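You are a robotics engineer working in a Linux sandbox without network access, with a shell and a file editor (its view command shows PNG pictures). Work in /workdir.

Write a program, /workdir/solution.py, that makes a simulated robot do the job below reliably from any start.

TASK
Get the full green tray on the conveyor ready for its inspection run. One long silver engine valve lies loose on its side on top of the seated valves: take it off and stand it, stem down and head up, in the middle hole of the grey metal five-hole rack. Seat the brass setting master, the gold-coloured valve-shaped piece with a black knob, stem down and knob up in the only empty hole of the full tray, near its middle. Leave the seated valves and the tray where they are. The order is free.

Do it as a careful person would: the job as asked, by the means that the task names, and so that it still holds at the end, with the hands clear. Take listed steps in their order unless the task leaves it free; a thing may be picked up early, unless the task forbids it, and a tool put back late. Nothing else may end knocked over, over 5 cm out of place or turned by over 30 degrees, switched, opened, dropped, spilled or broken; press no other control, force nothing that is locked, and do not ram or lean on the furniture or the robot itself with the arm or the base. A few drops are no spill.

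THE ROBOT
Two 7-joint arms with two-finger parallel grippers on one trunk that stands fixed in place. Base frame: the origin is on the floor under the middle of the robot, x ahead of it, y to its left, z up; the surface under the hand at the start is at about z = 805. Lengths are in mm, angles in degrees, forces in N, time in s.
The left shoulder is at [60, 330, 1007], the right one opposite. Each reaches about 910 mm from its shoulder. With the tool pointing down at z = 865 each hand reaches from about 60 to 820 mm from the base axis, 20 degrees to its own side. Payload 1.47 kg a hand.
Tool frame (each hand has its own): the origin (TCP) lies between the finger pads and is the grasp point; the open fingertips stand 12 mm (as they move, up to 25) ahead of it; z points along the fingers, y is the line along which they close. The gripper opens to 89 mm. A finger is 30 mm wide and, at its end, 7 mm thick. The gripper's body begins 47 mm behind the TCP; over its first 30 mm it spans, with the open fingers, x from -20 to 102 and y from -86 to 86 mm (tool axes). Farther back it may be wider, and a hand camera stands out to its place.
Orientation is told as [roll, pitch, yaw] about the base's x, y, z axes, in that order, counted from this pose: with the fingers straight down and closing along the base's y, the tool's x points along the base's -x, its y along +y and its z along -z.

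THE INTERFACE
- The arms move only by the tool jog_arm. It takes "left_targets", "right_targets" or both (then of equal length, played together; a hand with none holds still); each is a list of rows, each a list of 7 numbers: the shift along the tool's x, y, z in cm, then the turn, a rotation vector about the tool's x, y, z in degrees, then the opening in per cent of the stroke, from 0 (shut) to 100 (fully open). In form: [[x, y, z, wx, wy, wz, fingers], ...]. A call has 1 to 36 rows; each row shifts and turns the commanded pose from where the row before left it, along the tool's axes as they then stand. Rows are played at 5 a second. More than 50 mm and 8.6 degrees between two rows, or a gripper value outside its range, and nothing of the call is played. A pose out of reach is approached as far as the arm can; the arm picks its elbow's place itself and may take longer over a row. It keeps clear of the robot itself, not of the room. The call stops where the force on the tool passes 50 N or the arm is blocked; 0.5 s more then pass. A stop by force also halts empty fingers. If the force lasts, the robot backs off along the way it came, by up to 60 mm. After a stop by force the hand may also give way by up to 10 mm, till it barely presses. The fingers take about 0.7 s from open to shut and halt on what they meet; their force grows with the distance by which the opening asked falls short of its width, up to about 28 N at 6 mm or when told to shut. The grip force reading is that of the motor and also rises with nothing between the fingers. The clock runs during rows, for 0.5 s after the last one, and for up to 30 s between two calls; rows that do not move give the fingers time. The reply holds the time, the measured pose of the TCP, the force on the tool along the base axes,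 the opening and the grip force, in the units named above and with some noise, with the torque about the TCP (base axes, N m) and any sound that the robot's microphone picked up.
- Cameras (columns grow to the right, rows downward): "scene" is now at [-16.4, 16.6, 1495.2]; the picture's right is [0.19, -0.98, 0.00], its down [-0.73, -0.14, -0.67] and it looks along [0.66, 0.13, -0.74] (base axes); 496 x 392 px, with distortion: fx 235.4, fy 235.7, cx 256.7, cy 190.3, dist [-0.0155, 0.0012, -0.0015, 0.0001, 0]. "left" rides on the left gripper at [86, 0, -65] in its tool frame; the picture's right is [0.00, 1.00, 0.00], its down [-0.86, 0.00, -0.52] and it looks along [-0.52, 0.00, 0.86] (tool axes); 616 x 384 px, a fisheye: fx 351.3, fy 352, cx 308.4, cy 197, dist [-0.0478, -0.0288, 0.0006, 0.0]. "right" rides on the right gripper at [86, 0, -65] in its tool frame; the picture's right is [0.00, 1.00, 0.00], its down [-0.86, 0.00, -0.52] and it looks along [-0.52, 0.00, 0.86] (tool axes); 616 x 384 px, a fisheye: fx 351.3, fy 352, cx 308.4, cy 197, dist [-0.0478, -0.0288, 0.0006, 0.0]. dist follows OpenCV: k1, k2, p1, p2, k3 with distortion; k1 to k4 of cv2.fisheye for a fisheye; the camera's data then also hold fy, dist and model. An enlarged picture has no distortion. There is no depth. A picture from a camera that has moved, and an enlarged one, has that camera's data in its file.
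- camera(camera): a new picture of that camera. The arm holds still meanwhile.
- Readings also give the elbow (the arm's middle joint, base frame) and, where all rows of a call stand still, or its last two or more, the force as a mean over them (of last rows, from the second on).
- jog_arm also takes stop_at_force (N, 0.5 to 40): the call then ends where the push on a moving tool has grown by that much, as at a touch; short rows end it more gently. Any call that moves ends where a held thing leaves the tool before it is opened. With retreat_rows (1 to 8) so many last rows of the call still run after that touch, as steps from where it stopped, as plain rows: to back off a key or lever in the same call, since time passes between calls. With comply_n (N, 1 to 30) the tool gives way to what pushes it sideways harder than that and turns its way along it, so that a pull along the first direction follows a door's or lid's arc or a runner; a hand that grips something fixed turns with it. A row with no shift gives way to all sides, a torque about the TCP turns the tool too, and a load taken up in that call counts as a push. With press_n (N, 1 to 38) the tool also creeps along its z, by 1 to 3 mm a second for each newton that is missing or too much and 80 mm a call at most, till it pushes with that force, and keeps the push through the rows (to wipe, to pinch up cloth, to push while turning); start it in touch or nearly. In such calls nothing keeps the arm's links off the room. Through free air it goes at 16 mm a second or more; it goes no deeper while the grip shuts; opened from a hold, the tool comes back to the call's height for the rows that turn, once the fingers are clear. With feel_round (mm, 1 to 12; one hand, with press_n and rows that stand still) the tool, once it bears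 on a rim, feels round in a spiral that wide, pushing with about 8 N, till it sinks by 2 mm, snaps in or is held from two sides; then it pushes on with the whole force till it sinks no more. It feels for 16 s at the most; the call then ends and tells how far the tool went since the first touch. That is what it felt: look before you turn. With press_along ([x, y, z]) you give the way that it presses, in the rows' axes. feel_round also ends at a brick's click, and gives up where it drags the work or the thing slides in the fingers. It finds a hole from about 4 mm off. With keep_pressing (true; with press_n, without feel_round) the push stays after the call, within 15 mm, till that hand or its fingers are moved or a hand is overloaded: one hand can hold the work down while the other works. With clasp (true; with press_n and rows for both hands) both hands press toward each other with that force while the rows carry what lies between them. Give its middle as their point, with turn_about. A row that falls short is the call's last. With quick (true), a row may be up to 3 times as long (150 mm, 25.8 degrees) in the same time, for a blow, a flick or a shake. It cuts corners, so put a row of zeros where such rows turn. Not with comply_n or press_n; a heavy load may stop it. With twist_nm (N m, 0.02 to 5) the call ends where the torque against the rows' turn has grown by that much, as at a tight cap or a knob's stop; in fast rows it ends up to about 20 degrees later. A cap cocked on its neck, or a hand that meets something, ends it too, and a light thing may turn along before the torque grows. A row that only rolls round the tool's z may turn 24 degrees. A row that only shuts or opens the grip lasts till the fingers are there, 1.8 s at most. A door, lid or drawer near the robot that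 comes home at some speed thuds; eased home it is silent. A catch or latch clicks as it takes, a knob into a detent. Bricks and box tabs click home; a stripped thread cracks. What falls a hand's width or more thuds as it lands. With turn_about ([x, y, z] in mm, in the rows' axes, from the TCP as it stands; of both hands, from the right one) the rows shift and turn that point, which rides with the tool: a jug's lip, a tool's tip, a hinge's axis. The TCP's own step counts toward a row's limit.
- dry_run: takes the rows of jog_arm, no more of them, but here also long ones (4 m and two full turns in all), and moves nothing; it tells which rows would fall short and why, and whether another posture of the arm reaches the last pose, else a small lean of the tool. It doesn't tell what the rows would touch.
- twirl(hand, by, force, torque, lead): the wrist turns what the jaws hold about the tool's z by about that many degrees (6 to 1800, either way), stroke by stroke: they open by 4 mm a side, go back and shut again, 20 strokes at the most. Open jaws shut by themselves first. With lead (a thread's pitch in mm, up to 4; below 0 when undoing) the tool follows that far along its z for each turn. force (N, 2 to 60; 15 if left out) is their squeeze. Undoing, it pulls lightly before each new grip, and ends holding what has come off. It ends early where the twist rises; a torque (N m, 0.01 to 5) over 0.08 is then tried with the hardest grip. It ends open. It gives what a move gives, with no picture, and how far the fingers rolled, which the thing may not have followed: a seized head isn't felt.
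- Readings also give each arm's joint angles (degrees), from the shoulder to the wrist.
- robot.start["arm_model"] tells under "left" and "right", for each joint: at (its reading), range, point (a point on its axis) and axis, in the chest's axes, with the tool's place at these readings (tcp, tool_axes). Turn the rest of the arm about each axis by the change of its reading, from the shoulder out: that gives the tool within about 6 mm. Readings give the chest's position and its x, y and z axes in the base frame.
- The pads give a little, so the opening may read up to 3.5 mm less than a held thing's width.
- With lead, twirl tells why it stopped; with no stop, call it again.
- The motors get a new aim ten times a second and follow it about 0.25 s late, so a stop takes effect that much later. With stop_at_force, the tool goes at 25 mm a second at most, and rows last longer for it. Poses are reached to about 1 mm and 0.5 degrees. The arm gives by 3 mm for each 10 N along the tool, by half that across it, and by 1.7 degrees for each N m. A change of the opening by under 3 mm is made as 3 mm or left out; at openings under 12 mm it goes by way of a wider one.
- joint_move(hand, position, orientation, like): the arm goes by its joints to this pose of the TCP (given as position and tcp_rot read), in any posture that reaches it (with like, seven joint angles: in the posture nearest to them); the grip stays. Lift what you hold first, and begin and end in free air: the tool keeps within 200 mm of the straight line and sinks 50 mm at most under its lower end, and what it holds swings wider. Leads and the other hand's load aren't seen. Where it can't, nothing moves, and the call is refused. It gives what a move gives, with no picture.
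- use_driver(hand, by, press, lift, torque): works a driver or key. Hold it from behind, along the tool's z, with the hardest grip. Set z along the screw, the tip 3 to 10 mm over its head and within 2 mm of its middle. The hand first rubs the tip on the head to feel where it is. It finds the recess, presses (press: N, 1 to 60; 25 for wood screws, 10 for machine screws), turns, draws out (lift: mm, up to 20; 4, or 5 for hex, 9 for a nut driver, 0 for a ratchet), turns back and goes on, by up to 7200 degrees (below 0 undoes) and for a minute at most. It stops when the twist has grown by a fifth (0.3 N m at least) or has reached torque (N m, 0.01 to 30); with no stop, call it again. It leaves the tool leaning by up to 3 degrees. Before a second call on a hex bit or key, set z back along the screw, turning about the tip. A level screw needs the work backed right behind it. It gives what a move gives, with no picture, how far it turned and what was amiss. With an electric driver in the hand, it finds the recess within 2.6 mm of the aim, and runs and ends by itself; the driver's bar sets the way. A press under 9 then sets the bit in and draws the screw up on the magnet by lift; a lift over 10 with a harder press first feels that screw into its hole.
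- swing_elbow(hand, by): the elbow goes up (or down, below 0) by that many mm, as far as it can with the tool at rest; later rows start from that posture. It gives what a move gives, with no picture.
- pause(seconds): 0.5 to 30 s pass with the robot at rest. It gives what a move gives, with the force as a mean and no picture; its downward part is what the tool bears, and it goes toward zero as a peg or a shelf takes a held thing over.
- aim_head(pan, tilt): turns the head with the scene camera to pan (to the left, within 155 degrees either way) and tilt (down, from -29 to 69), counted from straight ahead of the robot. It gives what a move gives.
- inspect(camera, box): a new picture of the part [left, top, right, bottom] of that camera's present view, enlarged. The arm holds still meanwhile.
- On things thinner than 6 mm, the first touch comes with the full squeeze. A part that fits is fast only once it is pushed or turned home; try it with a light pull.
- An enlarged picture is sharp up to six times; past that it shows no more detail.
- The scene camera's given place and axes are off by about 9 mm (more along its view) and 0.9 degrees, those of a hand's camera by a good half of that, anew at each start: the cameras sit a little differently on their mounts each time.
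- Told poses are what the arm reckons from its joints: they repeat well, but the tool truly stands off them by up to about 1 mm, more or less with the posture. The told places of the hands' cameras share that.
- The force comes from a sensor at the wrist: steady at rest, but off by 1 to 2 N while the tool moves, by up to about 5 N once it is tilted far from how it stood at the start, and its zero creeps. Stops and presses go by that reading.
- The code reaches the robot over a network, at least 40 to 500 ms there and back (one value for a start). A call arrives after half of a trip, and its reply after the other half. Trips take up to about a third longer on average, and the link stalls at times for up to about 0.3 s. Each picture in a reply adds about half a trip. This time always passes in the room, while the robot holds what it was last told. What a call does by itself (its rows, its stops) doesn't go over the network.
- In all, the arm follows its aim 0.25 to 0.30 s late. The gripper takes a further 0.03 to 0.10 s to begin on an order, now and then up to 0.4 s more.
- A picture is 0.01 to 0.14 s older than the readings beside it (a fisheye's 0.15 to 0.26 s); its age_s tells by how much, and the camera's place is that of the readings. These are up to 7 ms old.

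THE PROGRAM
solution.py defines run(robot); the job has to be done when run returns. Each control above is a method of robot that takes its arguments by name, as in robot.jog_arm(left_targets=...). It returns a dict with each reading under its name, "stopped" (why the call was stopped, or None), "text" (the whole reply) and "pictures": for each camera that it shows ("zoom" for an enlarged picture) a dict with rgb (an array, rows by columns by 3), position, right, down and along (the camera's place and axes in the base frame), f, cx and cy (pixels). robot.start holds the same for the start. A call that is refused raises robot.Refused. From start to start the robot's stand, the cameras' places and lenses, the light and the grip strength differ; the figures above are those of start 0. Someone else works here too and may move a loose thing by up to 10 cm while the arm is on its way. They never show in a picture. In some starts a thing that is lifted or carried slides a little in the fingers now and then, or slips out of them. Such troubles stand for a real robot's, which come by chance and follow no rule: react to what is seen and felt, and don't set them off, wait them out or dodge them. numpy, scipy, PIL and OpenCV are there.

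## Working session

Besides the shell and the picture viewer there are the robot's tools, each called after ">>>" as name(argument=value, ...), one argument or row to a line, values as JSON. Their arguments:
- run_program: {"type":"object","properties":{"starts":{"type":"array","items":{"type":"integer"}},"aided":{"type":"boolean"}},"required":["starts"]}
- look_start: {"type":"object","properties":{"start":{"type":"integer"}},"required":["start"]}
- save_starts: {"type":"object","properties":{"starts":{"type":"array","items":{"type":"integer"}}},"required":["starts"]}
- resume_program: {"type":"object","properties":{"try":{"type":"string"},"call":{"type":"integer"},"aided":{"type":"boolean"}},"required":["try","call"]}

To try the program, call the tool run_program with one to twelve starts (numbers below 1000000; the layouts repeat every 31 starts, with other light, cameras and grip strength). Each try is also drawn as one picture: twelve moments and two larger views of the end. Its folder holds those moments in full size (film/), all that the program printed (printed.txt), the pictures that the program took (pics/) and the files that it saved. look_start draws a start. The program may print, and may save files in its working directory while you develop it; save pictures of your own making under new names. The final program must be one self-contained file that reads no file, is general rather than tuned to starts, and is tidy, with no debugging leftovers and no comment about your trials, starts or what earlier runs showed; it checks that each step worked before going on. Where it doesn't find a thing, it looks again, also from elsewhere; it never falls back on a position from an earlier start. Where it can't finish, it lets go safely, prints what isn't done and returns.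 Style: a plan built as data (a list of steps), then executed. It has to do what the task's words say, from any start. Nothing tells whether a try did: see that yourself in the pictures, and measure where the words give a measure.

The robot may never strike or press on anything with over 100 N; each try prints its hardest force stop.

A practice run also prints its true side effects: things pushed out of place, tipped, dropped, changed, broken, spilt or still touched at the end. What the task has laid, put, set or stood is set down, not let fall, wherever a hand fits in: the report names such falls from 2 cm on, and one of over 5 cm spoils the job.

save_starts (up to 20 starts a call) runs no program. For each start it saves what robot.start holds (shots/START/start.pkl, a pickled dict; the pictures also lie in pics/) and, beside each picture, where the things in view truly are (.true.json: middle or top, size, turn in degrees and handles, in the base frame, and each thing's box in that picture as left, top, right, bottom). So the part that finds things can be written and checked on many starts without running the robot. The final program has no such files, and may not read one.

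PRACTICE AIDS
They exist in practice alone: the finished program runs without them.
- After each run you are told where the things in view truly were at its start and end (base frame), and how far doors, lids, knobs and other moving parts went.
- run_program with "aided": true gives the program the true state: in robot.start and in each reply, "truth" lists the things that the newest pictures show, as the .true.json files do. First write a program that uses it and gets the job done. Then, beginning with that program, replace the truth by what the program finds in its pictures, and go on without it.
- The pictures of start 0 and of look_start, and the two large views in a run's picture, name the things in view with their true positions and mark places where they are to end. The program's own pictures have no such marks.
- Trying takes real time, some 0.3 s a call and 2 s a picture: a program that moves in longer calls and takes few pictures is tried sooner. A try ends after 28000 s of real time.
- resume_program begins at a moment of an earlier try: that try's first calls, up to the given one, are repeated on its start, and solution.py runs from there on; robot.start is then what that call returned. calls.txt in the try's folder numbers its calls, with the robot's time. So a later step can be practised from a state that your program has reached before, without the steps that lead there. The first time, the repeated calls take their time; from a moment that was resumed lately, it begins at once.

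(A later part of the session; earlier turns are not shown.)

```bash
cd /workdir/dev; cat p_tray.py p_debug.py x_drop.py build.py dbg.sh util.py v1.py; ls /workdir /workdir/*/ | head -80
```

```text
# ---------------------------------------------------------------- the tray, and the cameras' true places

def metal_map(view, grid):
    """1 where the level grid shows something other than green plastic, 0 on the plastic."""
    green = view.sample(grid, greenness(view.rgb))
    plastic = green[green > 0.3]
    full = np.median(plastic) if plastic.size > 100 else 0.55
    return np.clip(0.5 + (0.58 - green / full) * 2.5, 0, 1)


def find_tray(view):
    """The middle of the largest green top within the arms' reach, or None."""
    grid = level_grid([650, 0, TRAY_Z], 600, 2.0)
    green = (view.sample(grid, greenness(view.rgb)) > 0.25) & view.shows(grid)
    labels, count = ndimage.label(ndimage.binary_closing(green, iterations=8))
    areas = 4 * np.bincount(labels.ravel())[1:]
    if not count or areas.max() < 90000:
        return None
    return grid[labels == 1 + areas.argmax()].mean(0)


def find_heads(view, centre):
    """The middles of those seated heads that are seen whole and from well above."""
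    grid = level_grid(centre, 300, 1.0)
    labels, _ = ndimage.label(metal_map(view, grid) > 0.5)
    middles = []
    for number, box in enumerate(ndimage.find_objects(labels), 1):
        points = grid[box][labels[box] == number]
        if not 400 < len(points) < 760:
            continue
        middle = points.mean(0)
        is_round = np.linalg.norm(points - middle, axis=1).max() < 1.17 * np.sqrt(len(points) / np.pi)
        if is_round and unit(view.eye.p - middle)[2] > 0.62 and view.shows(points).all():
            middles.append(middle)
    return np.reshape(middles, (-1, 3))


def number_heads(sightings):
    """Numbers the heads of several views, so that the same head has one number in all of them."""
    known, numbers = sightings[0], [np.arange(len(sightings[0]))]
    for points in sightings[1:]:
        tree = cKDTree(known)
        distance, nearest = tree.query(points)
        if (distance < 17).sum() > 4:
            points = points + np.median((known[nearest] - points)[distance < 17], axis=0)
            distance, nearest = tree.query(points)
        new = distance > 12
        nearest[new] = len(known) + np.arange(new.sum())
        known = np.vstack([known, points[new]])
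        numbers.append(nearest)
    return np.concatenate(numbers)


def finger_shift(views):
    """How far the camera has to be shifted for its open fingers to show where they are."""
    blend = copy.copy(views[0])
    blend.rgb, blend.ignores_fingers = np.mean([view.rgb for view in views], 0), False
    R = blend.told.R @ LENS_AXES.T
    tool = Pose(blend.told.p - R @ LENS_AT, R)
    edges = np.array([np.multiply(edge, [1, side, 1]) for edge in FINGER_EDGES for side in (1, -1)])
    points = tool.to_base(np.vstack([np.linspace(a, b, 14) for a, b in edges]))
    tangents = np.repeat(unit(edges[:, 1] - edges[:, 0]), 14, 0) @ R.T
    shift, score = fit_outline([blend], lambda x, eye: (points - (x @ blend.told.R.T)[:, None], tangents),
                               tool.p, [4, 4, 6], 0.08)
    debug("finger", shift, score)
    return shift if score > 0.4 else np.zeros(3)


def calibrate(views, centre):
    """Finds a hand camera's mount from its views of the tray and of its own fingers.

    Returns the mount, the seated heads' places and how far the views still disagree (mm)."""
    seen = [(view, view.project(find_heads(view, centre))) for view in views]
    seen = sorted([pair for pair in seen if len(pair[1]) >= 8], key=lambda pair: -len(pair[1]))
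    if len(seen) < 3:
        raise Trouble("too few views show the seated valves")

    def sightings(x):
        for view in views:
            view.remount(x[:6])
        return [view.on_level(pixels, x[6]) for view, pixels in seen]

    def scatter(x):
        points = np.vstack(sightings(x))
        heads = np.column_stack([np.bincount(numbers, axis) / np.bincount(numbers) for axis in points.T])
        return (points - heads[numbers])[:, :2], heads

    x = np.r_[np.zeros(6), centre[2]]
    for slack in (3.0, 3.0, 0.05):
        numbers, guess = number_heads(sightings(x)), np.r_[x[:3], 0, 0, 0, centre[2]]
        leeway = np.array([slack, slack, slack, 0.15, 0.15, 0.15, 1.0])
        x = optimize.least_squares(lambda x: np.r_[scatter(x)[0].ravel(), (x - guess) / leeway],
                                   x, loss="soft_l1", f_scale=1.5).x
        sightings(x)
        x[:3] += finger_shift(views)
    misfit, heads = scatter(x)
    return x[:6], heads, float(np.median(np.linalg.norm(misfit, axis=1)))


class Tray:
    """The seated heads, which stand in a square pattern."""

    def __init__(self, heads):
        pairs = cKDTree(heads).query_pairs(1.1 * HEAD_SPACING, output_type="ndarray")
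        links = heads[pairs[:, 0]] - heads[pairs[:, 1]]
        heading = np.degrees(np.angle(np.sum((links[:, 0] + 1j * links[:, 1]) ** 4))) / 4
        self.neighbours = np.array([HEAD_SPACING * (i * level(heading) + j * level(heading + 90))
                                    for i in (-1, 0, 1) for j in (-1, 0, 1) if i or j])
        self.heads = heads[np.bincount(pairs.ravel(), minlength=len(heads)) >= 2]
        self.low, self.high = self.heads.min(0), self.heads.max(0)
        self.centre = at_height((self.low + self.high) / 2, TRAY_Z)

    def covers(self, points, margin):
        return np.all((points > self.low - margin)[..., :2] & (points < self.high + margin)[..., :2], axis=-1)

    def empty_hole(self, view):
        """The green place of the pattern that has heads all round it, or None."""
        heads = find_heads(view, self.centre)
        if len(heads) < 8:
            return None
        votes = (heads[:, None] + self.neighbours).reshape(-1, 3)
        for group in sorted(cKDTree(votes).query_ball_point(votes, 6.0), key=len, reverse=True):
            place = np.median(votes[group], axis=0)
            if len(group) >= 6 and metal_map(view, level_grid(place, 8, 1.0)).mean() < 0.45:
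                return Seat(place, self.neighbours, [(0, 13.2)], TRAY_DEPTH, PART_EDGE, 4)
        return None


import pickle
np.set_printoptions(precision=2, suppress=True, linewidth=200)
LOG = []
def debug(*a):
    with open("debug.txt", "a") as f:
        print(*[round(float(x), 2) if isinstance(x, (float, np.floating)) else x for x in a], file=f)
def keep(kind, camera, reply, rig):
    import sys
    names, f = [], sys._getframe(2)
    while f and len(names) < 4:
        names.append(f.f_code.co_name); f = f.f_back
    LOG.append(dict(kind=kind, camera=camera, pic=list(reply["pictures"].values())[0], truth=reply.get("truth"), mount=rig.mount[camera].copy(),
                    reading={k: v for k, v in rig.reading.items() if k not in ("pictures", "truth", "arm_model")}, by=names))
    debug("pic", len(LOG), kind, camera, names[0], [(t["name"][0], *[round(v) for v in t["centre"]], round(t["yaw"]), t["tilt"]) for t in reply.get("truth") or [] if t["name"] in ("long engine valve", "brass setting master", "valve sample rack")])
    pickle.dump(LOG[-1], open("log%03d.pkl" % len(LOG), "wb"))
def sound(reading):
    return [l for l in reading["text"].splitlines() if "sound" in l.lower() or "heard" in l.lower() or "thud" in l.lower()] or ""
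def debug_play(rig, hand, goal, r):
    import sys
    f = sys._getframe(1)
    while f.f_code.co_name in ("play", "move", "travel", "feel", "set_fingers"):
        f = f.f_back
    debug("play", r["time_s"], f.f_code.co_name, hand[0], goal.p.round(1), "off", (np.array(r[hand + "_position"]) - goal.p).round(1), "J", np.round(r[hand + "_joint angles"]).astype(int), "ez", round(r[hand + "_elbow"][2]), "F", r[hand + "_contact_force"], "open", r["left_opening"], r["stopped"] or "", sound(r), [l for l in r["text"].splitlines() if not l.startswith(("left_", "right_", "time_s", "chest", "head pan", "left joints", "right joints", "stopped", "heard"))] or "")

_play = Rig.play
DROPS = {}
def play_with_drops(self, hand, poses, step, angle=6.0, **options):
    if not DROPS:
        rng = DROPS["rng"] = np.random.default_rng(int(self.robot.start["pictures"]["scene"]["rgb"].astype(int).sum()))
        DROPS.update({VALVE: N_CROSS, MASTER: N_CROSS, "rack": N_RACK})
    if hand == WORKER and self.held and not options and len(poses) > 3:
        rng, part = DROPS["rng"], self.held.part
        fine = []
        for a, b in zip([self.pose(hand), *poses], poses):
            shift, twist = b.p - a.p, turn_of(a.R.T @ b.R)
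            count = int(max(np.linalg.norm(shift) / step, np.linalg.norm(twist) / angle) - 1e-6) + 1
            fine += [Pose(a.p + shift * k / count, a.R @ turn(twist * k / count)) for k in range(1, count + 1)]
        mids = np.array([self.held.carried_by(p).middle for p in fine])
        k = None
        front = JOB[0].tray.low[0]
        if DROPS[part] and mids[:, 0].max() > front - 30 and mids[:, 0].min() < front - 150:
            DROPS[part] -= 1
            k = int(np.abs(mids[:, 0] - (front - rng.uniform(10, 160))).argmin())
        elif part is VALVE and DROPS["rack"] and mids[-1, 1] < -200:
            DROPS["rack"] -= 1
            k = int(np.abs(np.linalg.norm((mids - mids[-1])[:, :2], axis=1) - rng.uniform(10, 130)).argmin())
        if k is not None:
            k = max(1, min(k, 31))
            rows = self.rows(hand, fine[:k + 2])["left_targets"]
            for r in rows[k:]: r[6] = 30.0
            self.robot.jog_arm(left_targets=rows)
            debug("FORCED DROP", part.name, mids[k], self.held.carried_by(fine[k]).axis)
            print("forced drop", part.name[0], mids[k].round())
            self.take_in(self.robot.jog_arm(left_targets=[[0, 0, 0, 0, 0, 0, 0]] * 5))
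    return _play(self, hand, poses, step, angle, **options)
Rig.play = play_with_drops
JOB = []
_init = Job.__init__
def init(self, robot):
    _init(self, robot); JOB.append(self)
Job.__init__ = init
N_CROSS, N_RACK = 1, 1
import sys,re
parts=['geom','outline','tray','robot','job']
src=''.join(open(f'/workdir/dev/p_{n}.py').read() for n in parts)
if 'final' in sys.argv:
    src=''.join(l for l in src.splitlines(True) if not re.match(r'\s*(debug|debug_play|keep)\(',l))
else:
    src+=open('/workdir/dev/p_debug.py').read()
    for a in sys.argv[1:]: src+=open(f'/workdir/dev/{a}').read()
compile(src,'s','exec'); open('/workdir/solution.py','w').write(src); print(len(src.splitlines()),'lines')
#!/bin/bash
# usage: dbg.sh run [from-pattern] [n]
f=$(ls -d /workdir/runs/$1* | head -1)/debug.txt
awk -v p="${2:-.}" 'f||$0~p{f=1;print}' $f | grep -v "every row is in reach" | sed -e 's/left hand would fall short://; s/right hand would fall short://; s/  */ /g; s/\[ /[/g; s/array//g; s/np.float64//g' | cut -c1-${W:-190} | head -${3:-150}
import glob,pickle,sys,os,numpy as np,cv2
from PIL import Image
def load(run):
    d=glob.glob(f'/workdir/runs/{run}*')[0]
    return [pickle.load(open(f,'rb')) for f in sorted(glob.glob(d+'/log*.pkl'))]
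def show(ims,cols=3,w=None,out='/workdir/pics/s.png'):
    ims=[np.clip(i,0,255).astype(np.uint8) for i in ims]
    ims=[Image.fromarray(i).convert('RGB') for i in ims]
    if w: ims=[i.resize((w,int(i.height*w/i.width)),Image.LANCZOS) for i in ims]
    cw=max(i.width for i in ims); rows=[ims[i:i+cols] for i in range(0,len(ims),cols)]
    W=Image.new('RGB',(cw*min(cols,len(ims)),sum(max(i.height for i in r) for r in rows))); y=0
    for r in rows:
        for k,i in enumerate(r): W.paste(i,(k*cw,y))
        y+=max(i.height for i in r)
    W.save(out)
np.set_printoptions(precision=2,suppress=True,linewidth=200)
def overlay(v,P,gain=1.4,col=(255,0,0),K=1):
    im=np.clip(v.rgb*float(gain),0,255).astype(np.uint8).copy()
    if K>1: im=cv2.resize(im,None,fx=K,fy=K,interpolation=cv2.INTER_CUBIC)
    for p in v.project(P.reshape(-1,3)):
        if np.abs(p).max()<3000: cv2.circle(im,tuple(((p+.5)*K-.5).round().astype(int).tolist()),2,col,-1)
    return im
def lie_pts(l,v): return l.part.outline(l.face[None],l.axis[None],v.eye.p)[0]
def lib(g):
    exec(''.join(open(f'/workdir/dev/p_{n}.py').read() for n in('geom','outline','tray','robot','job')),g)
    g['debug']=lambda *a: print(*[round(float(x), 2) if isinstance(x, (float, np.floating)) else x for x in a]); g['keep']=lambda *a:None
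from util import *
L=load(sys.argv[1]); idx=[int(a) for a in sys.argv[4:]]
show([L[i-1]['pic']['rgb']*1.3 for i in idx],int(sys.argv[2]),int(sys.argv[3]))
/workdir:
dev
pics
runs
shots
solution.py
start0

/workdir/dev/:
base.py
build.py
dbg.sh
fk.py
geo.py
m7.pkl
old1
old2
p_debug.py
p_geom.py
p_job.py
p_outline.py
p_robot.py
p_tray.py
probe.py
sheet.py
sl.sh
t1.py
t10.py
t11.py
t12.py
t13.py
t14.py
t15.py
t16.py
t17.py
t2.py
t3.py
t4.py
t5.py
t6.py
t7.py
t8.py
t9.py
util.py
v1.py
x_deep.py
x_drop.py

/workdir/pics/:
s.png
sheet0.png
sheet1.png

/workdir/runs/:
002_start1
004_start0
005_start0
006_start0
006_start2
007_start5
008_start0
009_start0
010_start1
010_start2
010_start3
010_start4
010_start5
010_start6
011_start1
011_start2
011_start3
011_start4
012_start5
012_start6
013_start3
014_start3
015_start3
016_start3
017_start0
017_start5
```

```bash
cd /workdir/dev; ls /workdir/runs | tail -4; W=230 ./dbg.sh 018_start0 "FORCED" 90
```

```text
017_start5
017_start6
018_start0
018_start5
FORCED DROP long valve [562.09 46.52 976.02] [-0.71 0.7 0.05]
TROUBLE stand the loose valve in the rack's middle hole the long valve slipped out of the fingers
play 196.2 play_with_drops l [543.1 39.3 997.2] off [0. 0. 0.] J [16 4 12 115 11 42 -29] ez 1296 F [0.2, 0.0, 0.3] open 10.0 
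play 198.1 play_with_drops l [527.2 59.6 1072.3] off [-0.2 0.5 0.2] J [15 -4 11 110 12 54 -29] ez 1303 F [0.3, -0.2, 0.6] open 10.0 
play 200.0 play_with_drops l [527. 60.1 1072.5] off [0. -0.2 -0.1] J [15 -4 11 110 12 54 -29] ez 1303 F [0.3, -0.2, 0.4] open 88.4 
play 202.1 play_with_drops l [548.3 58.4 1135. ] off [-0.4 0.2 0.5] J [14 -8 14 110 3 46 -2] ez 1304 F [0.2, -0.2, 0.5] open 88.4 
pic 25 zoom left overview [('l', 551, 53, 860, -103, 83), ('b', 360, 220, 814, 0, 83)]
spot long valve [548.96 54.93 850.33] 156.0 0.59 [601.4 33.96 848.99] [500.16 76.7 853.89] 0.72
colour long valve 49.53 44.48 0.05
spot long valve [548.96 54.93 850.33] 336.0 0.59 [497.95 77.4 851.98] [596.6 36.39 825.75] 0.54
colour long valve 65.56 59.92 0.04
spot long valve [552.5 55.62 809. ] 156.0 0.55 [602.43 34.1 821.67] [501.13 76.52 827.85] 0.77
colour long valve 63.45 57.81 0.04
spot long valve [552.5 55.62 809. ] 336.0 0.55 [488.38 82.34 822.6 ] [582.03 43.61 779.83] 0.55
colour long valve 70.48 64.26 0.04
spot long valve [548.42 54.23 891.67] 156.0 0.49 [600.21 33.15 884.72] [499.52 76.57 875.99] 0.62
colour long valve 60.8 51.31 0.08
spot long valve [548.42 54.23 891.67] 336.0 0.49 [495.44 77.49 878.67] [595.74 36.28 860.22] 0.5
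colour long valve 62.9 52.86 0.08
spot long valve [546.88 54.54 933. ] 156.0 0.42 [598.76 32.01 919.53] [498.32 75.85 910.07] 0.54
colour long valve 77.52 70.74 0.04
spot long valve [546.88 54.54 933. ] 336.0 0.42 [495.54 76.6 919.99] [594.79 35.89 895.68] 0.46
colour long valve 61.59 51.07 0.09
play 227.6 play_with_drops l [616.4 132.9 1007.5] off [0.2 0.7 -0.5] J [4 18 5 94 33 67 -29] ez 1270 F [0.3, -0.1, 0.4] open 88.4 
pic 26 zoom left find [('l', 551, 53, 860, -103, 83), ('b', 360, 220, 814, 0, 83)]
play 232.9 play_with_drops l [541.3 -45.2 1005.7] off [-0.2 -0.2 0.5] J [44 26 6 80 -32 77 26] ez 1248 F [0.0, -0.5, 0.3] open 88.4 
pic 27 zoom left find [('l', 551, 53, 860, -103, 83), ('b', 360, 220, 814, 0, 83)]
best_fit [602.3 34.03 820.11] [501.58 76.79 808.87] -0.0 free [600.16 32.34 865.1 ] [500.26 76.84 853.32] 0.53
found long valve [600.16 32.34 865.1 ] [500.26 76.84 853.32] 0.53
play 241.7 play_with_drops l [565.2 51.6 1095. ] off [-0.1 0.1 -0.3] J [27 -4 2 112 0 40 0] ez 1303 F [0.3, -0.1, 0.5] open 88.4 
pic 28 left left take [('l', 551, 53, 860, -103, 83), ('b', 360, 220, 814, 0, 83)]
grips [((478.2), (47.3), (25, 1, 0))]
grips [((135.4), (13.2), (-15, 1, 12)), ((136.3), (13.2), (0, -1, -22)), ((136.4), (13.3), (0, 1, -22)), ((138.9), (13.5), (-15, -1, 12))]
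play 246.0 play_with_drops l [551. 75.1 950.6] off [-1. -0.3 0.7] J [24 7 0 117 17 43 -10] ez 1292 F [0.6, -0.2, 0.3] open 88.4 
pic 29 zoom left pick [('l', 551, 53, 860, -103, 83), ('b', 360, 220, 814, 0, 83)]
hover (-15, 1, 12) [600.59 32.46 865.13] [500.63 76.73 852.97] 0.65
play 250.2 play_with_drops l [549.8 74.8 950.8] off [0. 0. 0.] J [24 7 0 117 17 43 -10] ez 1292 F [0.6, 0.1, 0.0] open 15.2 
play 253.3 play_with_drops l [560.6 57.5 892.6] off [-3.1 3.5 15.4] J [24 12 1 117 19 37 -11] ez 1282 F [-0.3, -0.7, 1.0] open 14.8 stopped in row 12 (left hand): the force on the tool changed by as much as was asked; the commande
play 255.2 play_with_drops l [546.8 81.4 984.1] off [0.5 1. -1.2] J [23 4 0 115 16 47 -9] ez 1296 F [0.2, -0.4, 0.3] open 15.2 
TROUBLE stand the loose valve in the rack's middle hole the fingers met something on the way down
play 257.1 play_with_drops l [536.5 102.6 1059. ] off [0.6 0.9 0.9] J [22 -2 -1 109 15 59 -8] ez 1302 F [0.5, -0.3, 0.3] open 15.2 
play 259.0 play_with_drops l [537.1 103.5 1059.9] off [-0.4 -0.7 0. ] J [22 -2 -1 109 15 59 -7] ez 1302 F [0.5, -0.2, 0.3] open 88.8 
play 261.2 play_with_drops l [548.3 58.4 1135. ] off [-0.2 -0.2 0.5] J [24 -7 5 110 1 46 -1] ez 1304 F [0.2, 0.2, 0.5] open 88.8 
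pic 30 zoom left overview [('l', 551, 53, 860, -103, 83), ('b', 360, 220, 814, 0, 83)]
spot long valve [549.07 54.86 850.33] 156.0 0.59 [600.74 33.61 861.52] [500.12 76.98 851.86] 0.72
colour long valve 59.23 53.22 0.05
spot long valve [549.07 54.86 850.33] 336.0 0.59 [495.47 79.18 851.11] [596.46 35.9 845.95] 0.56
colour long valve 58.19 51.21 0.06
spot long valve [551.69 54.5 809. ] 159.0 0.55 [602.25 34.29 820.31] [500.98 76.89 825.75] 0.75
colour long valve 64.15 58.57 0.04
spot long valve [551.69 54.5 809. ] 339.0 0.55 [496.69 79.2 826.52] [597.67 36.01 820.34] 0.58
colour long valve 59.18 52.38 0.06
spot long valve [548.45 54.22 891.67] 156.0 0.48 [601.06 32.27 885.24] [500.26 76.12 881.18] 0.62
colour long valve 77.99 70.16 0.05
spot long valve [548.45 54.22 891.67] 336.0 0.48 [495.1 78.03 878.7 ] [595.65 36.08 863.54] 0.52
colour long valve 64.85 54.06 0.08
spot long valve [547.84 53.59 933. ] 156.0 0.41 [598.36 31.69 919.43] [498.54 76.31 907.37] 0.56
colour long valve 81.2 73.98 0.04
spot long valve [547.84 53.59 933. ] 336.0 0.41 [495.32 76.47 920.16] [594.71 35.41 897.01] 0.45
colour long valve 75.8 60.15 0.11
play 286.5 play_with_drops l [617.4 133.2 1007.4] off [-0.7 0.8 -0.8] J [12 18 -5 93 36 69 -31] ez 1270 F [0.3, 0.1, 0.5] open 88.8 
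pic 31 zoom left find [('l', 551, 53, 860, -103, 83), ('b', 360, 220, 814, 0, 83)]
play 291.8 play_with_drops l [541.5 -46.5 1005.7] off [-0.4 -0.4 -0.3] J [51 26 -3 80 -28 76 24] ez 1247 F [0.4, -0.3, 0.2] open 88.8 
pic 32 zoom left find [('l', 551, 53, 860, -103, 83), ('b', 360, 220, 814, 0, 83)]
best_fit [606.15 37.54 819.91] [503.36 75.21 809.07] 0.06 free [600.64 33.62 863.12] [499.88 76.8 854.01] 0.49
found long valve [600.64 33.62 863.12] [499.88 76.8 854.01] 0.49
play 302.9 play_with_drops l [565.6 52.8 1093. ] off [0.5 -0. 0. ] J [36 -3 -7 112 0 41 0] ez 1302 F [0.0, 0.1, 0.4] open 88.8 
pic 33 left left take [('l', 551, 53, 860, -103, 83), ('b', 360, 220, 814, 0, 83)]
grips [((478.5), (47.3), (25, 1, 0))]
grips [((125.8), (12.3), (-15, 1, -12)), ((127.9), (12.4), (-15, -1, -12)), ((128.1), (12.3), (0, -1, -22)), ((132.1), (12.8), (0, 1, -22))]
play 307.3 play_with_drops l [535.9 40.7 949.3] off [0.4 -0. -0. ] J [39 9 -3 113 -20 47 23] ez 1288 F [0.0, 0.2, 0.2] open 88.8 
pic 34 zoom left pick [('l', 551, 53, 860, -103, 83), ('b', 360, 220, 814, 0, 83)]
hover (-15, 1, -12) [600.34 33.86 862.71] [499.46 76.85 853.98] 0.67
play 311.9 play_with_drops l [536.1 40.8 949.3] off [0. 0. 0.] J [39 9 -3 113 -20 47 23] ez 1288 F [0.0, 0.3, -0.2] open 14.4 
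play 315.2 play_with_drops l [555.2 45.8 891.3] off [0.3 0.1 0.2] J [41 16 -8 114 -20 39 24] ez 1274 F [0.2, -0.4, 0.1] open 14.4 
play 317.4 play_with_drops l [558. 46.6 882.8] off [-0.9 -1.3 4.4] J [40 17 -7 114 -20 38 23] ez 1272 F [-0.5, -0.5, 1.4] open 14.4 stopped in row 7 (left hand): the force on the tool changed by as much as was asked; the commanded
play 318.3 play_with_drops l [556.5 45.1 889.1] off [-0.2 0.8 -1.1] J [40 17 -7 114 -20 38 23] ez 1273 F [0.2, -0.4, 0.5] open 14.4 
play 320.0 play_with_drops l [556.3 45.9 888. ] off [-0.1 0.3 1.2] J [40 16 -7 114 -20 38 23] ez 1273 F [-0.3, -0.3, 0.9] open 0.0 
play 321.5 play_with_drops l [556.2 46.2 889.2] off [0.2 -0.4 -0.9] J [40 17 -7 114 -20 38 23] ez 1273 F [0.2, -0.3, 0.5] open 14.8 
play 323.4 play_with_drops l [534.2 40.1 964.5] off [-0.4 -0.8 -0.4] J [42 8 -6 112 -18 49 22] ez 1289 F [0.0, -0.2, 0.0] open 14.8 
TROUBLE stand the loose valve in the rack's middle hole the fingers shut to 0.0 mm, not on the long valve
play 325.3 play_with_drops l [511.6 33.6 1040.3] off [0.5 0.4 -0.4] J [43 3 -4 106 -17 61 21] ez 1297 F [-0.1, 0.0, 0.3] open 14.8 
play 327.2 play_with_drops l [512.1 34. 1039.9] off [-0.2 -0.1 0. ] J [43 3 -4 106 -17 61 21] ez 1297 F [0.0, -0.2, 0.3] open 88.8 
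play 329.2 play_with_drops l [548.3 58.4 1135. ] off [0.2 -0.2 0.4] J [39 -7 -9 109 -2 47 1] ez 1304 F [0.2, -0.1, 0.2] open 88.8 
pic 35 zoom left overview [('l', 551, 53, 860, -104, 83), ('b', 360, 220, 814, 0, 83)]
spot long valve [551.15 54.93 850.33] 156.0 0.59 [601.92 33.88 843.58] [501.38 77.14 854.56] 0.72
colour long valve 49.83 44.7 0.05
spot long valve [551.15 54.93 850.33] 336.0 0.59 [498.48 77.96 851.77] [597.03 36.89 825.27] 0.55
colour long valve 55.07 49.96 0.05
spot long valve [552.74 56.56 809. ] 156.0 0.53 [602.85 34.3 821.26] [501.86 77.21 828.92] 0.76
```

```bash
cd /workdir/dev; W=260 ./dbg.sh 018_start0 "FORCED" 400 | grep -v -e "^spot" -e "^colour" | sed -n 45,100p; python3 v1.py 018_start0 3 600 25 26 27 28 29 34
```

```text
play 318.3 play_with_drops l [556.5 45.1 889.1] off [-0.2 0.8 -1.1] J [40 17 -7 114 -20 38 23] ez 1273 F [0.2, -0.4, 0.5] open 14.4 
play 320.0 play_with_drops l [556.3 45.9 888. ] off [-0.1 0.3 1.2] J [40 16 -7 114 -20 38 23] ez 1273 F [-0.3, -0.3, 0.9] open 0.0 
play 321.5 play_with_drops l [556.2 46.2 889.2] off [0.2 -0.4 -0.9] J [40 17 -7 114 -20 38 23] ez 1273 F [0.2, -0.3, 0.5] open 14.8 
play 323.4 play_with_drops l [534.2 40.1 964.5] off [-0.4 -0.8 -0.4] J [42 8 -6 112 -18 49 22] ez 1289 F [0.0, -0.2, 0.0] open 14.8 
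TROUBLE stand the loose valve in the rack's middle hole the fingers shut to 0.0 mm, not on the long valve
play 325.3 play_with_drops l [511.6 33.6 1040.3] off [0.5 0.4 -0.4] J [43 3 -4 106 -17 61 21] ez 1297 F [-0.1, 0.0, 0.3] open 14.8 
play 327.2 play_with_drops l [512.1 34. 1039.9] off [-0.2 -0.1 0. ] J [43 3 -4 106 -17 61 21] ez 1297 F [0.0, -0.2, 0.3] open 88.8 
play 329.2 play_with_drops l [548.3 58.4 1135. ] off [0.2 -0.2 0.4] J [39 -7 -9 109 -2 47 1] ez 1304 F [0.2, -0.1, 0.2] open 88.8 
pic 35 zoom left overview [('l', 551, 53, 860, -104, 83), ('b', 360, 220, 814, 0, 83)]
play 355.5 play_with_drops l [616.9 131.7 1007.2] off [-0.5 -0.3 -0.2] J [24 19 -18 92 40 71 -33] ez 1269 F [0.2, 0.2, 0.3] open 88.8 
pic 36 zoom left find [('l', 551, 53, 860, -104, 83), ('b', 360, 220, 814, 0, 83)]
play 360.8 play_with_drops l [541.5 -45.9 1005.9] off [0.7 -0.2 0.1] J [64 27 -21 80 -20 73 20] ez 1245 F [0.1, -0.3, 0.5] open 88.8 
pic 37 zoom left find [('l', 551, 53, 860, -104, 83), ('b', 360, 220, 814, 0, 83)]
best_fit [605.23 37.2 820.06] [503.29 76.43 807.03] 0.05 free [601.49 33.7 863.89] [500.77 76.6 853.15] 0.51
found long valve [601.49 33.7 863.89] [500.77 76.6 853.15] 0.51
play 370.9 play_with_drops l [566.4 52.9 1093.8] off [0.3 0.6 0. ] J [54 -4 -25 112 -3 40 2] ez 1302 F [0.0, 0.1, 0.6] open 88.8 
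pic 38 left left take [('l', 551, 53, 860, -104, 83), ('b', 360, 220, 814, 0, 83)]
grips [((480.0), (47.4), (25, 1, 0))]
grips [((129.3), (12.5), (15, -1, 12)), ((140.5), (13.6), (15, -1, -12)), ((145.1), (14.3), (0, 1, 12)), ((145.1), (14.3), (0, 1, -12))]
play 380.6 play_with_drops l [593.7 56.1 994.8] off [0.2 -0.5 0.4] J [42 42 -36 58 31 99 150] ez 1198 F [0.1, -0.2, 0.5] open 88.8 
play 382.6 play_with_drops l [596.8 56.5 950.1] off [-0.5 -0.3 -0.6] J [40 48 -36 54 34 101 167] ez 1170 F [0.6, -0.5, 0.1] open 88.8 
pic 39 zoom left pick [('l', 551, 53, 860, -104, 83), ('b', 360, 220, 814, 0, 83)]
hover (15, -1, 12) [601.99 31.83 864.4 ] [502.3 76.89 852.9 ] 0.73
play 387.1 play_with_drops l [596.2 56.4 949. ] off [0.1 0. 0. ] J [40 48 -36 54 34 101 167] ez 1171 F [0.1, -0.1, 0.1] open 14.8 
play 389.8 play_with_drops l [577.6 50.4 892.5] off [7.2 1.3 21.5] J [45 47 -38 64 35 95 164] ez 1177 F [0.4, -0.8, 1.5] open 14.4 stopped in row 10 (left hand): the force on the tool changed by as much as was asked; the commanded pose now lies on the row's li
play 391.9 play_with_drops l [607.2 57.2 990.1] off [-0.2 0.7 -1.3] J [31 56 -33 31 37 114 171] ez 1134 F [-0.1, 0.3, 0.2] open 14.8 
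TROUBLE stand the loose valve in the rack's middle hole the fingers met something on the way down
play 392.9 play_with_drops l [629.4 63.4 1064.9] off [-22. -5.2 -72. ] J [27 61 -32 21 39 118 174] ez 1112 F [0.2, -0.5, 0.0] open 14.4 ['left hand out of reach, approached as far as the arm can: row 1 (row 1: joint 7 at its end (1 is at the shoulder); short b
TROUBLE stand the loose valve in the rack's middle hole the left arm did not get there: it fell short
play 393.8 play_with_drops l [629.9 63.7 1069. ] off [-22.6 -5.1 -75.2] J [28 58 -31 25 37 116 173] ez 1122 F [0.2, -0.1, 0.2] open 14.8 ['left hand out of reach, approached as far as the arm can: row 1 (row 1: joint 7 at its end (1 is at the shoulder); short 
TROUBLE stand the loose valve in the rack's middle hole the left arm did not get there: it fell short
play 394.7 play_with_drops l [629.8 64.1 1069.9] off [-22.6 -5.2 -75.1] J [28 58 -30 25 36 116 173] ez 1122 F [-0.2, -0.1, -0.4] open 14.4 ['left hand out of reach, approached as far as the arm can: row 1 (row 1: joint 7 at its end (1 is at the shoulder); shor
TROUBLE stand the loose valve in the rack's middle hole the left arm did not get there: it fell short
play 395.6 play_with_drops l [629.7 64.4 1070.9] off [-22.7 -5.6 -74.7] J [28 58 -30 24 36 117 174] ez 1121 F [0.0, -0.2, -0.1] open 14.4 ['left hand out of reach, approached as far as the arm can: row 1 (row 1: joint 7 at its end (1 is at the shoulder); short
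TROUBLE seat the brass master in the tray's empty hole the left arm did not get there: it fell short
play 396.5 play_with_drops l [629.4 64.3 1072.3] off [-23.6 -5.1 -73.9] J [28 58 -29 25 35 116 173] ez 1123 F [0.2, -0.2, 0.3] open 14.4 ['left hand out of reach, approached as far as the arm can: row 1 (row 1: joint 7 at its end (1 is at the shoulder); short 
TROUBLE seat the brass master in the tray's empty hole the left arm did not get there: it fell short
play 397.4 play_with_drops l [628.2 64.6 1074.5] off [-22.1 -5.6 -74.4] J [28 58 -29 24 35 117 174] ez 1123 F [0.3, 0.0, 0.1] open 14.4 ['left hand out of reach, approached as far as the arm can: row 1 (row 1: joint 7 at its end (1 is at the shoulder); short b
TROUBLE seat the brass master in the tray's empty hole the left arm did not get there: it fell short
play 398.6 play_with_drops l [628.3 64.5 1076.3] off [-22.4 -5.6 -75.5] J [28 58 -29 24 35 117 174] ez 1122 F [0.2, 0.1, 0.1] open 14.4 ['left hand out of reach, approached as far as the arm can: row 1 (row 1: joint 7 at its end (1 is at the shoulder); short b
TROUBLE seat the brass master in the tray's empty hole the left arm did not get there: it fell short
play 399.4 play_with_drops l [628.1 64.4 1077. ] off [-23.3 -4.5 -73.9] J [28 57 -27 25 34 116 173] ez 1127 F [-0.2, 0.4, 0.5] open 14.4 ['left hand out of reach, approached as far as the arm can: row 1 (row 1: joint 7 at its end (1 is at the shoulder); short 
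TROUBLE seat the brass master in the tray's empty hole the left arm did not get there: it fell short
play 400.3 play_with_drops l [627. 65.3 1079.3] off [-22.4 -6. -75.6] J [27 58 -27 24 34 117 174] ez 1125 F [-0.1, 0.2, 0.0] open 14.8 ['left hand out of reach, approached as far as the arm can: row 1 (row 1: joint 7 at its end (1 is at the shoulder); short by
TROUBLE seat the brass master in the tray's empty hole the left arm did not get there: it fell short
play 401.4 play_with_drops l [626.7 64.6 1079.9] off [-22.5 -4.8 -75. ] J [27 58 -26 24 33 117 174] ez 1124 F [0.1, 0.1, 0.2] open 14.8 ['left hand out of reach, approached as far as the arm can: row 1 (row 1: joint 7 at its end (1 is at the shoulder); short b
TROUBLE stand the loose valve in the rack's middle hole the left arm did not get there: it fell short
play 402.4 play_with_drops l [626.3 65.1 1081.1] off [-22.8 -5.2 -75.9] J [27 57 -25 25 32 116 174] ez 1129 F [-0.4, 0.0, -0.1] open 14.8 ['left hand out of reach, approached as far as the arm can: row 1 (row 1: joint 7 at its end (1 is at the shoulder); short
TROUBLE stand the loose valve in the rack's middle hole the left arm did not get there: it fell short
play 403.2 play_with_drops l [625.7 65.2 1081.4] off [-21.9 -5. -74.5] J [27 57 -25 24 32 117 174] ez 1126 F [-0.2, 0.2, 0.1] open 14.4 ['left hand out of reach, approached as far as the arm can: row 1 (row 1: joint 7 at its end (1 is at the shoulder); short b
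TROUBLE stand the loose valve in the rack's middle hole the left arm did not get there: it fell short
play 404.2 play_with_drops l [625.9 65.5 1083.1] off [-23.5 -5.5 -75. ] J [27 56 -23 25 30 116 174] ez 1130 F [-0.2, 0.4, 0.3] open 14.4 ['left hand out of reach, approached as far as the arm can: row 1 (row 1: joint 7 at its end (1 is at the shoulder); short 
TROUBLE move the hands clear the left arm did not get there: it fell short
play 405.1 play_with_drops l [624.6 65.3 1084.3] off [-21.9 -4.5 -74.9] J [26 57 -22 24 30 117 175] ez 1126 F [-0.1, 0.4, 0.1] open 14.8 ['left hand out of reach, approached as far as the arm can: row 1 (row 1: joint 7 at its end (1 is at the shoulder); short 
TROUBLE move the hands clear the left arm did not get there: it fell short
play 406.3 play_with_drops l [624.8 66.1 1085.6] off [-23. -5.4 -75.2] J [27 55 -21 27 28 116 174] ez 1134 F [0.1, -0.2, -0.4] open 14.8 ['left hand out of reach, approached as far as the arm can: row 1 (row 1: joint 7 at its end (1 is at the shoulder); short 
```

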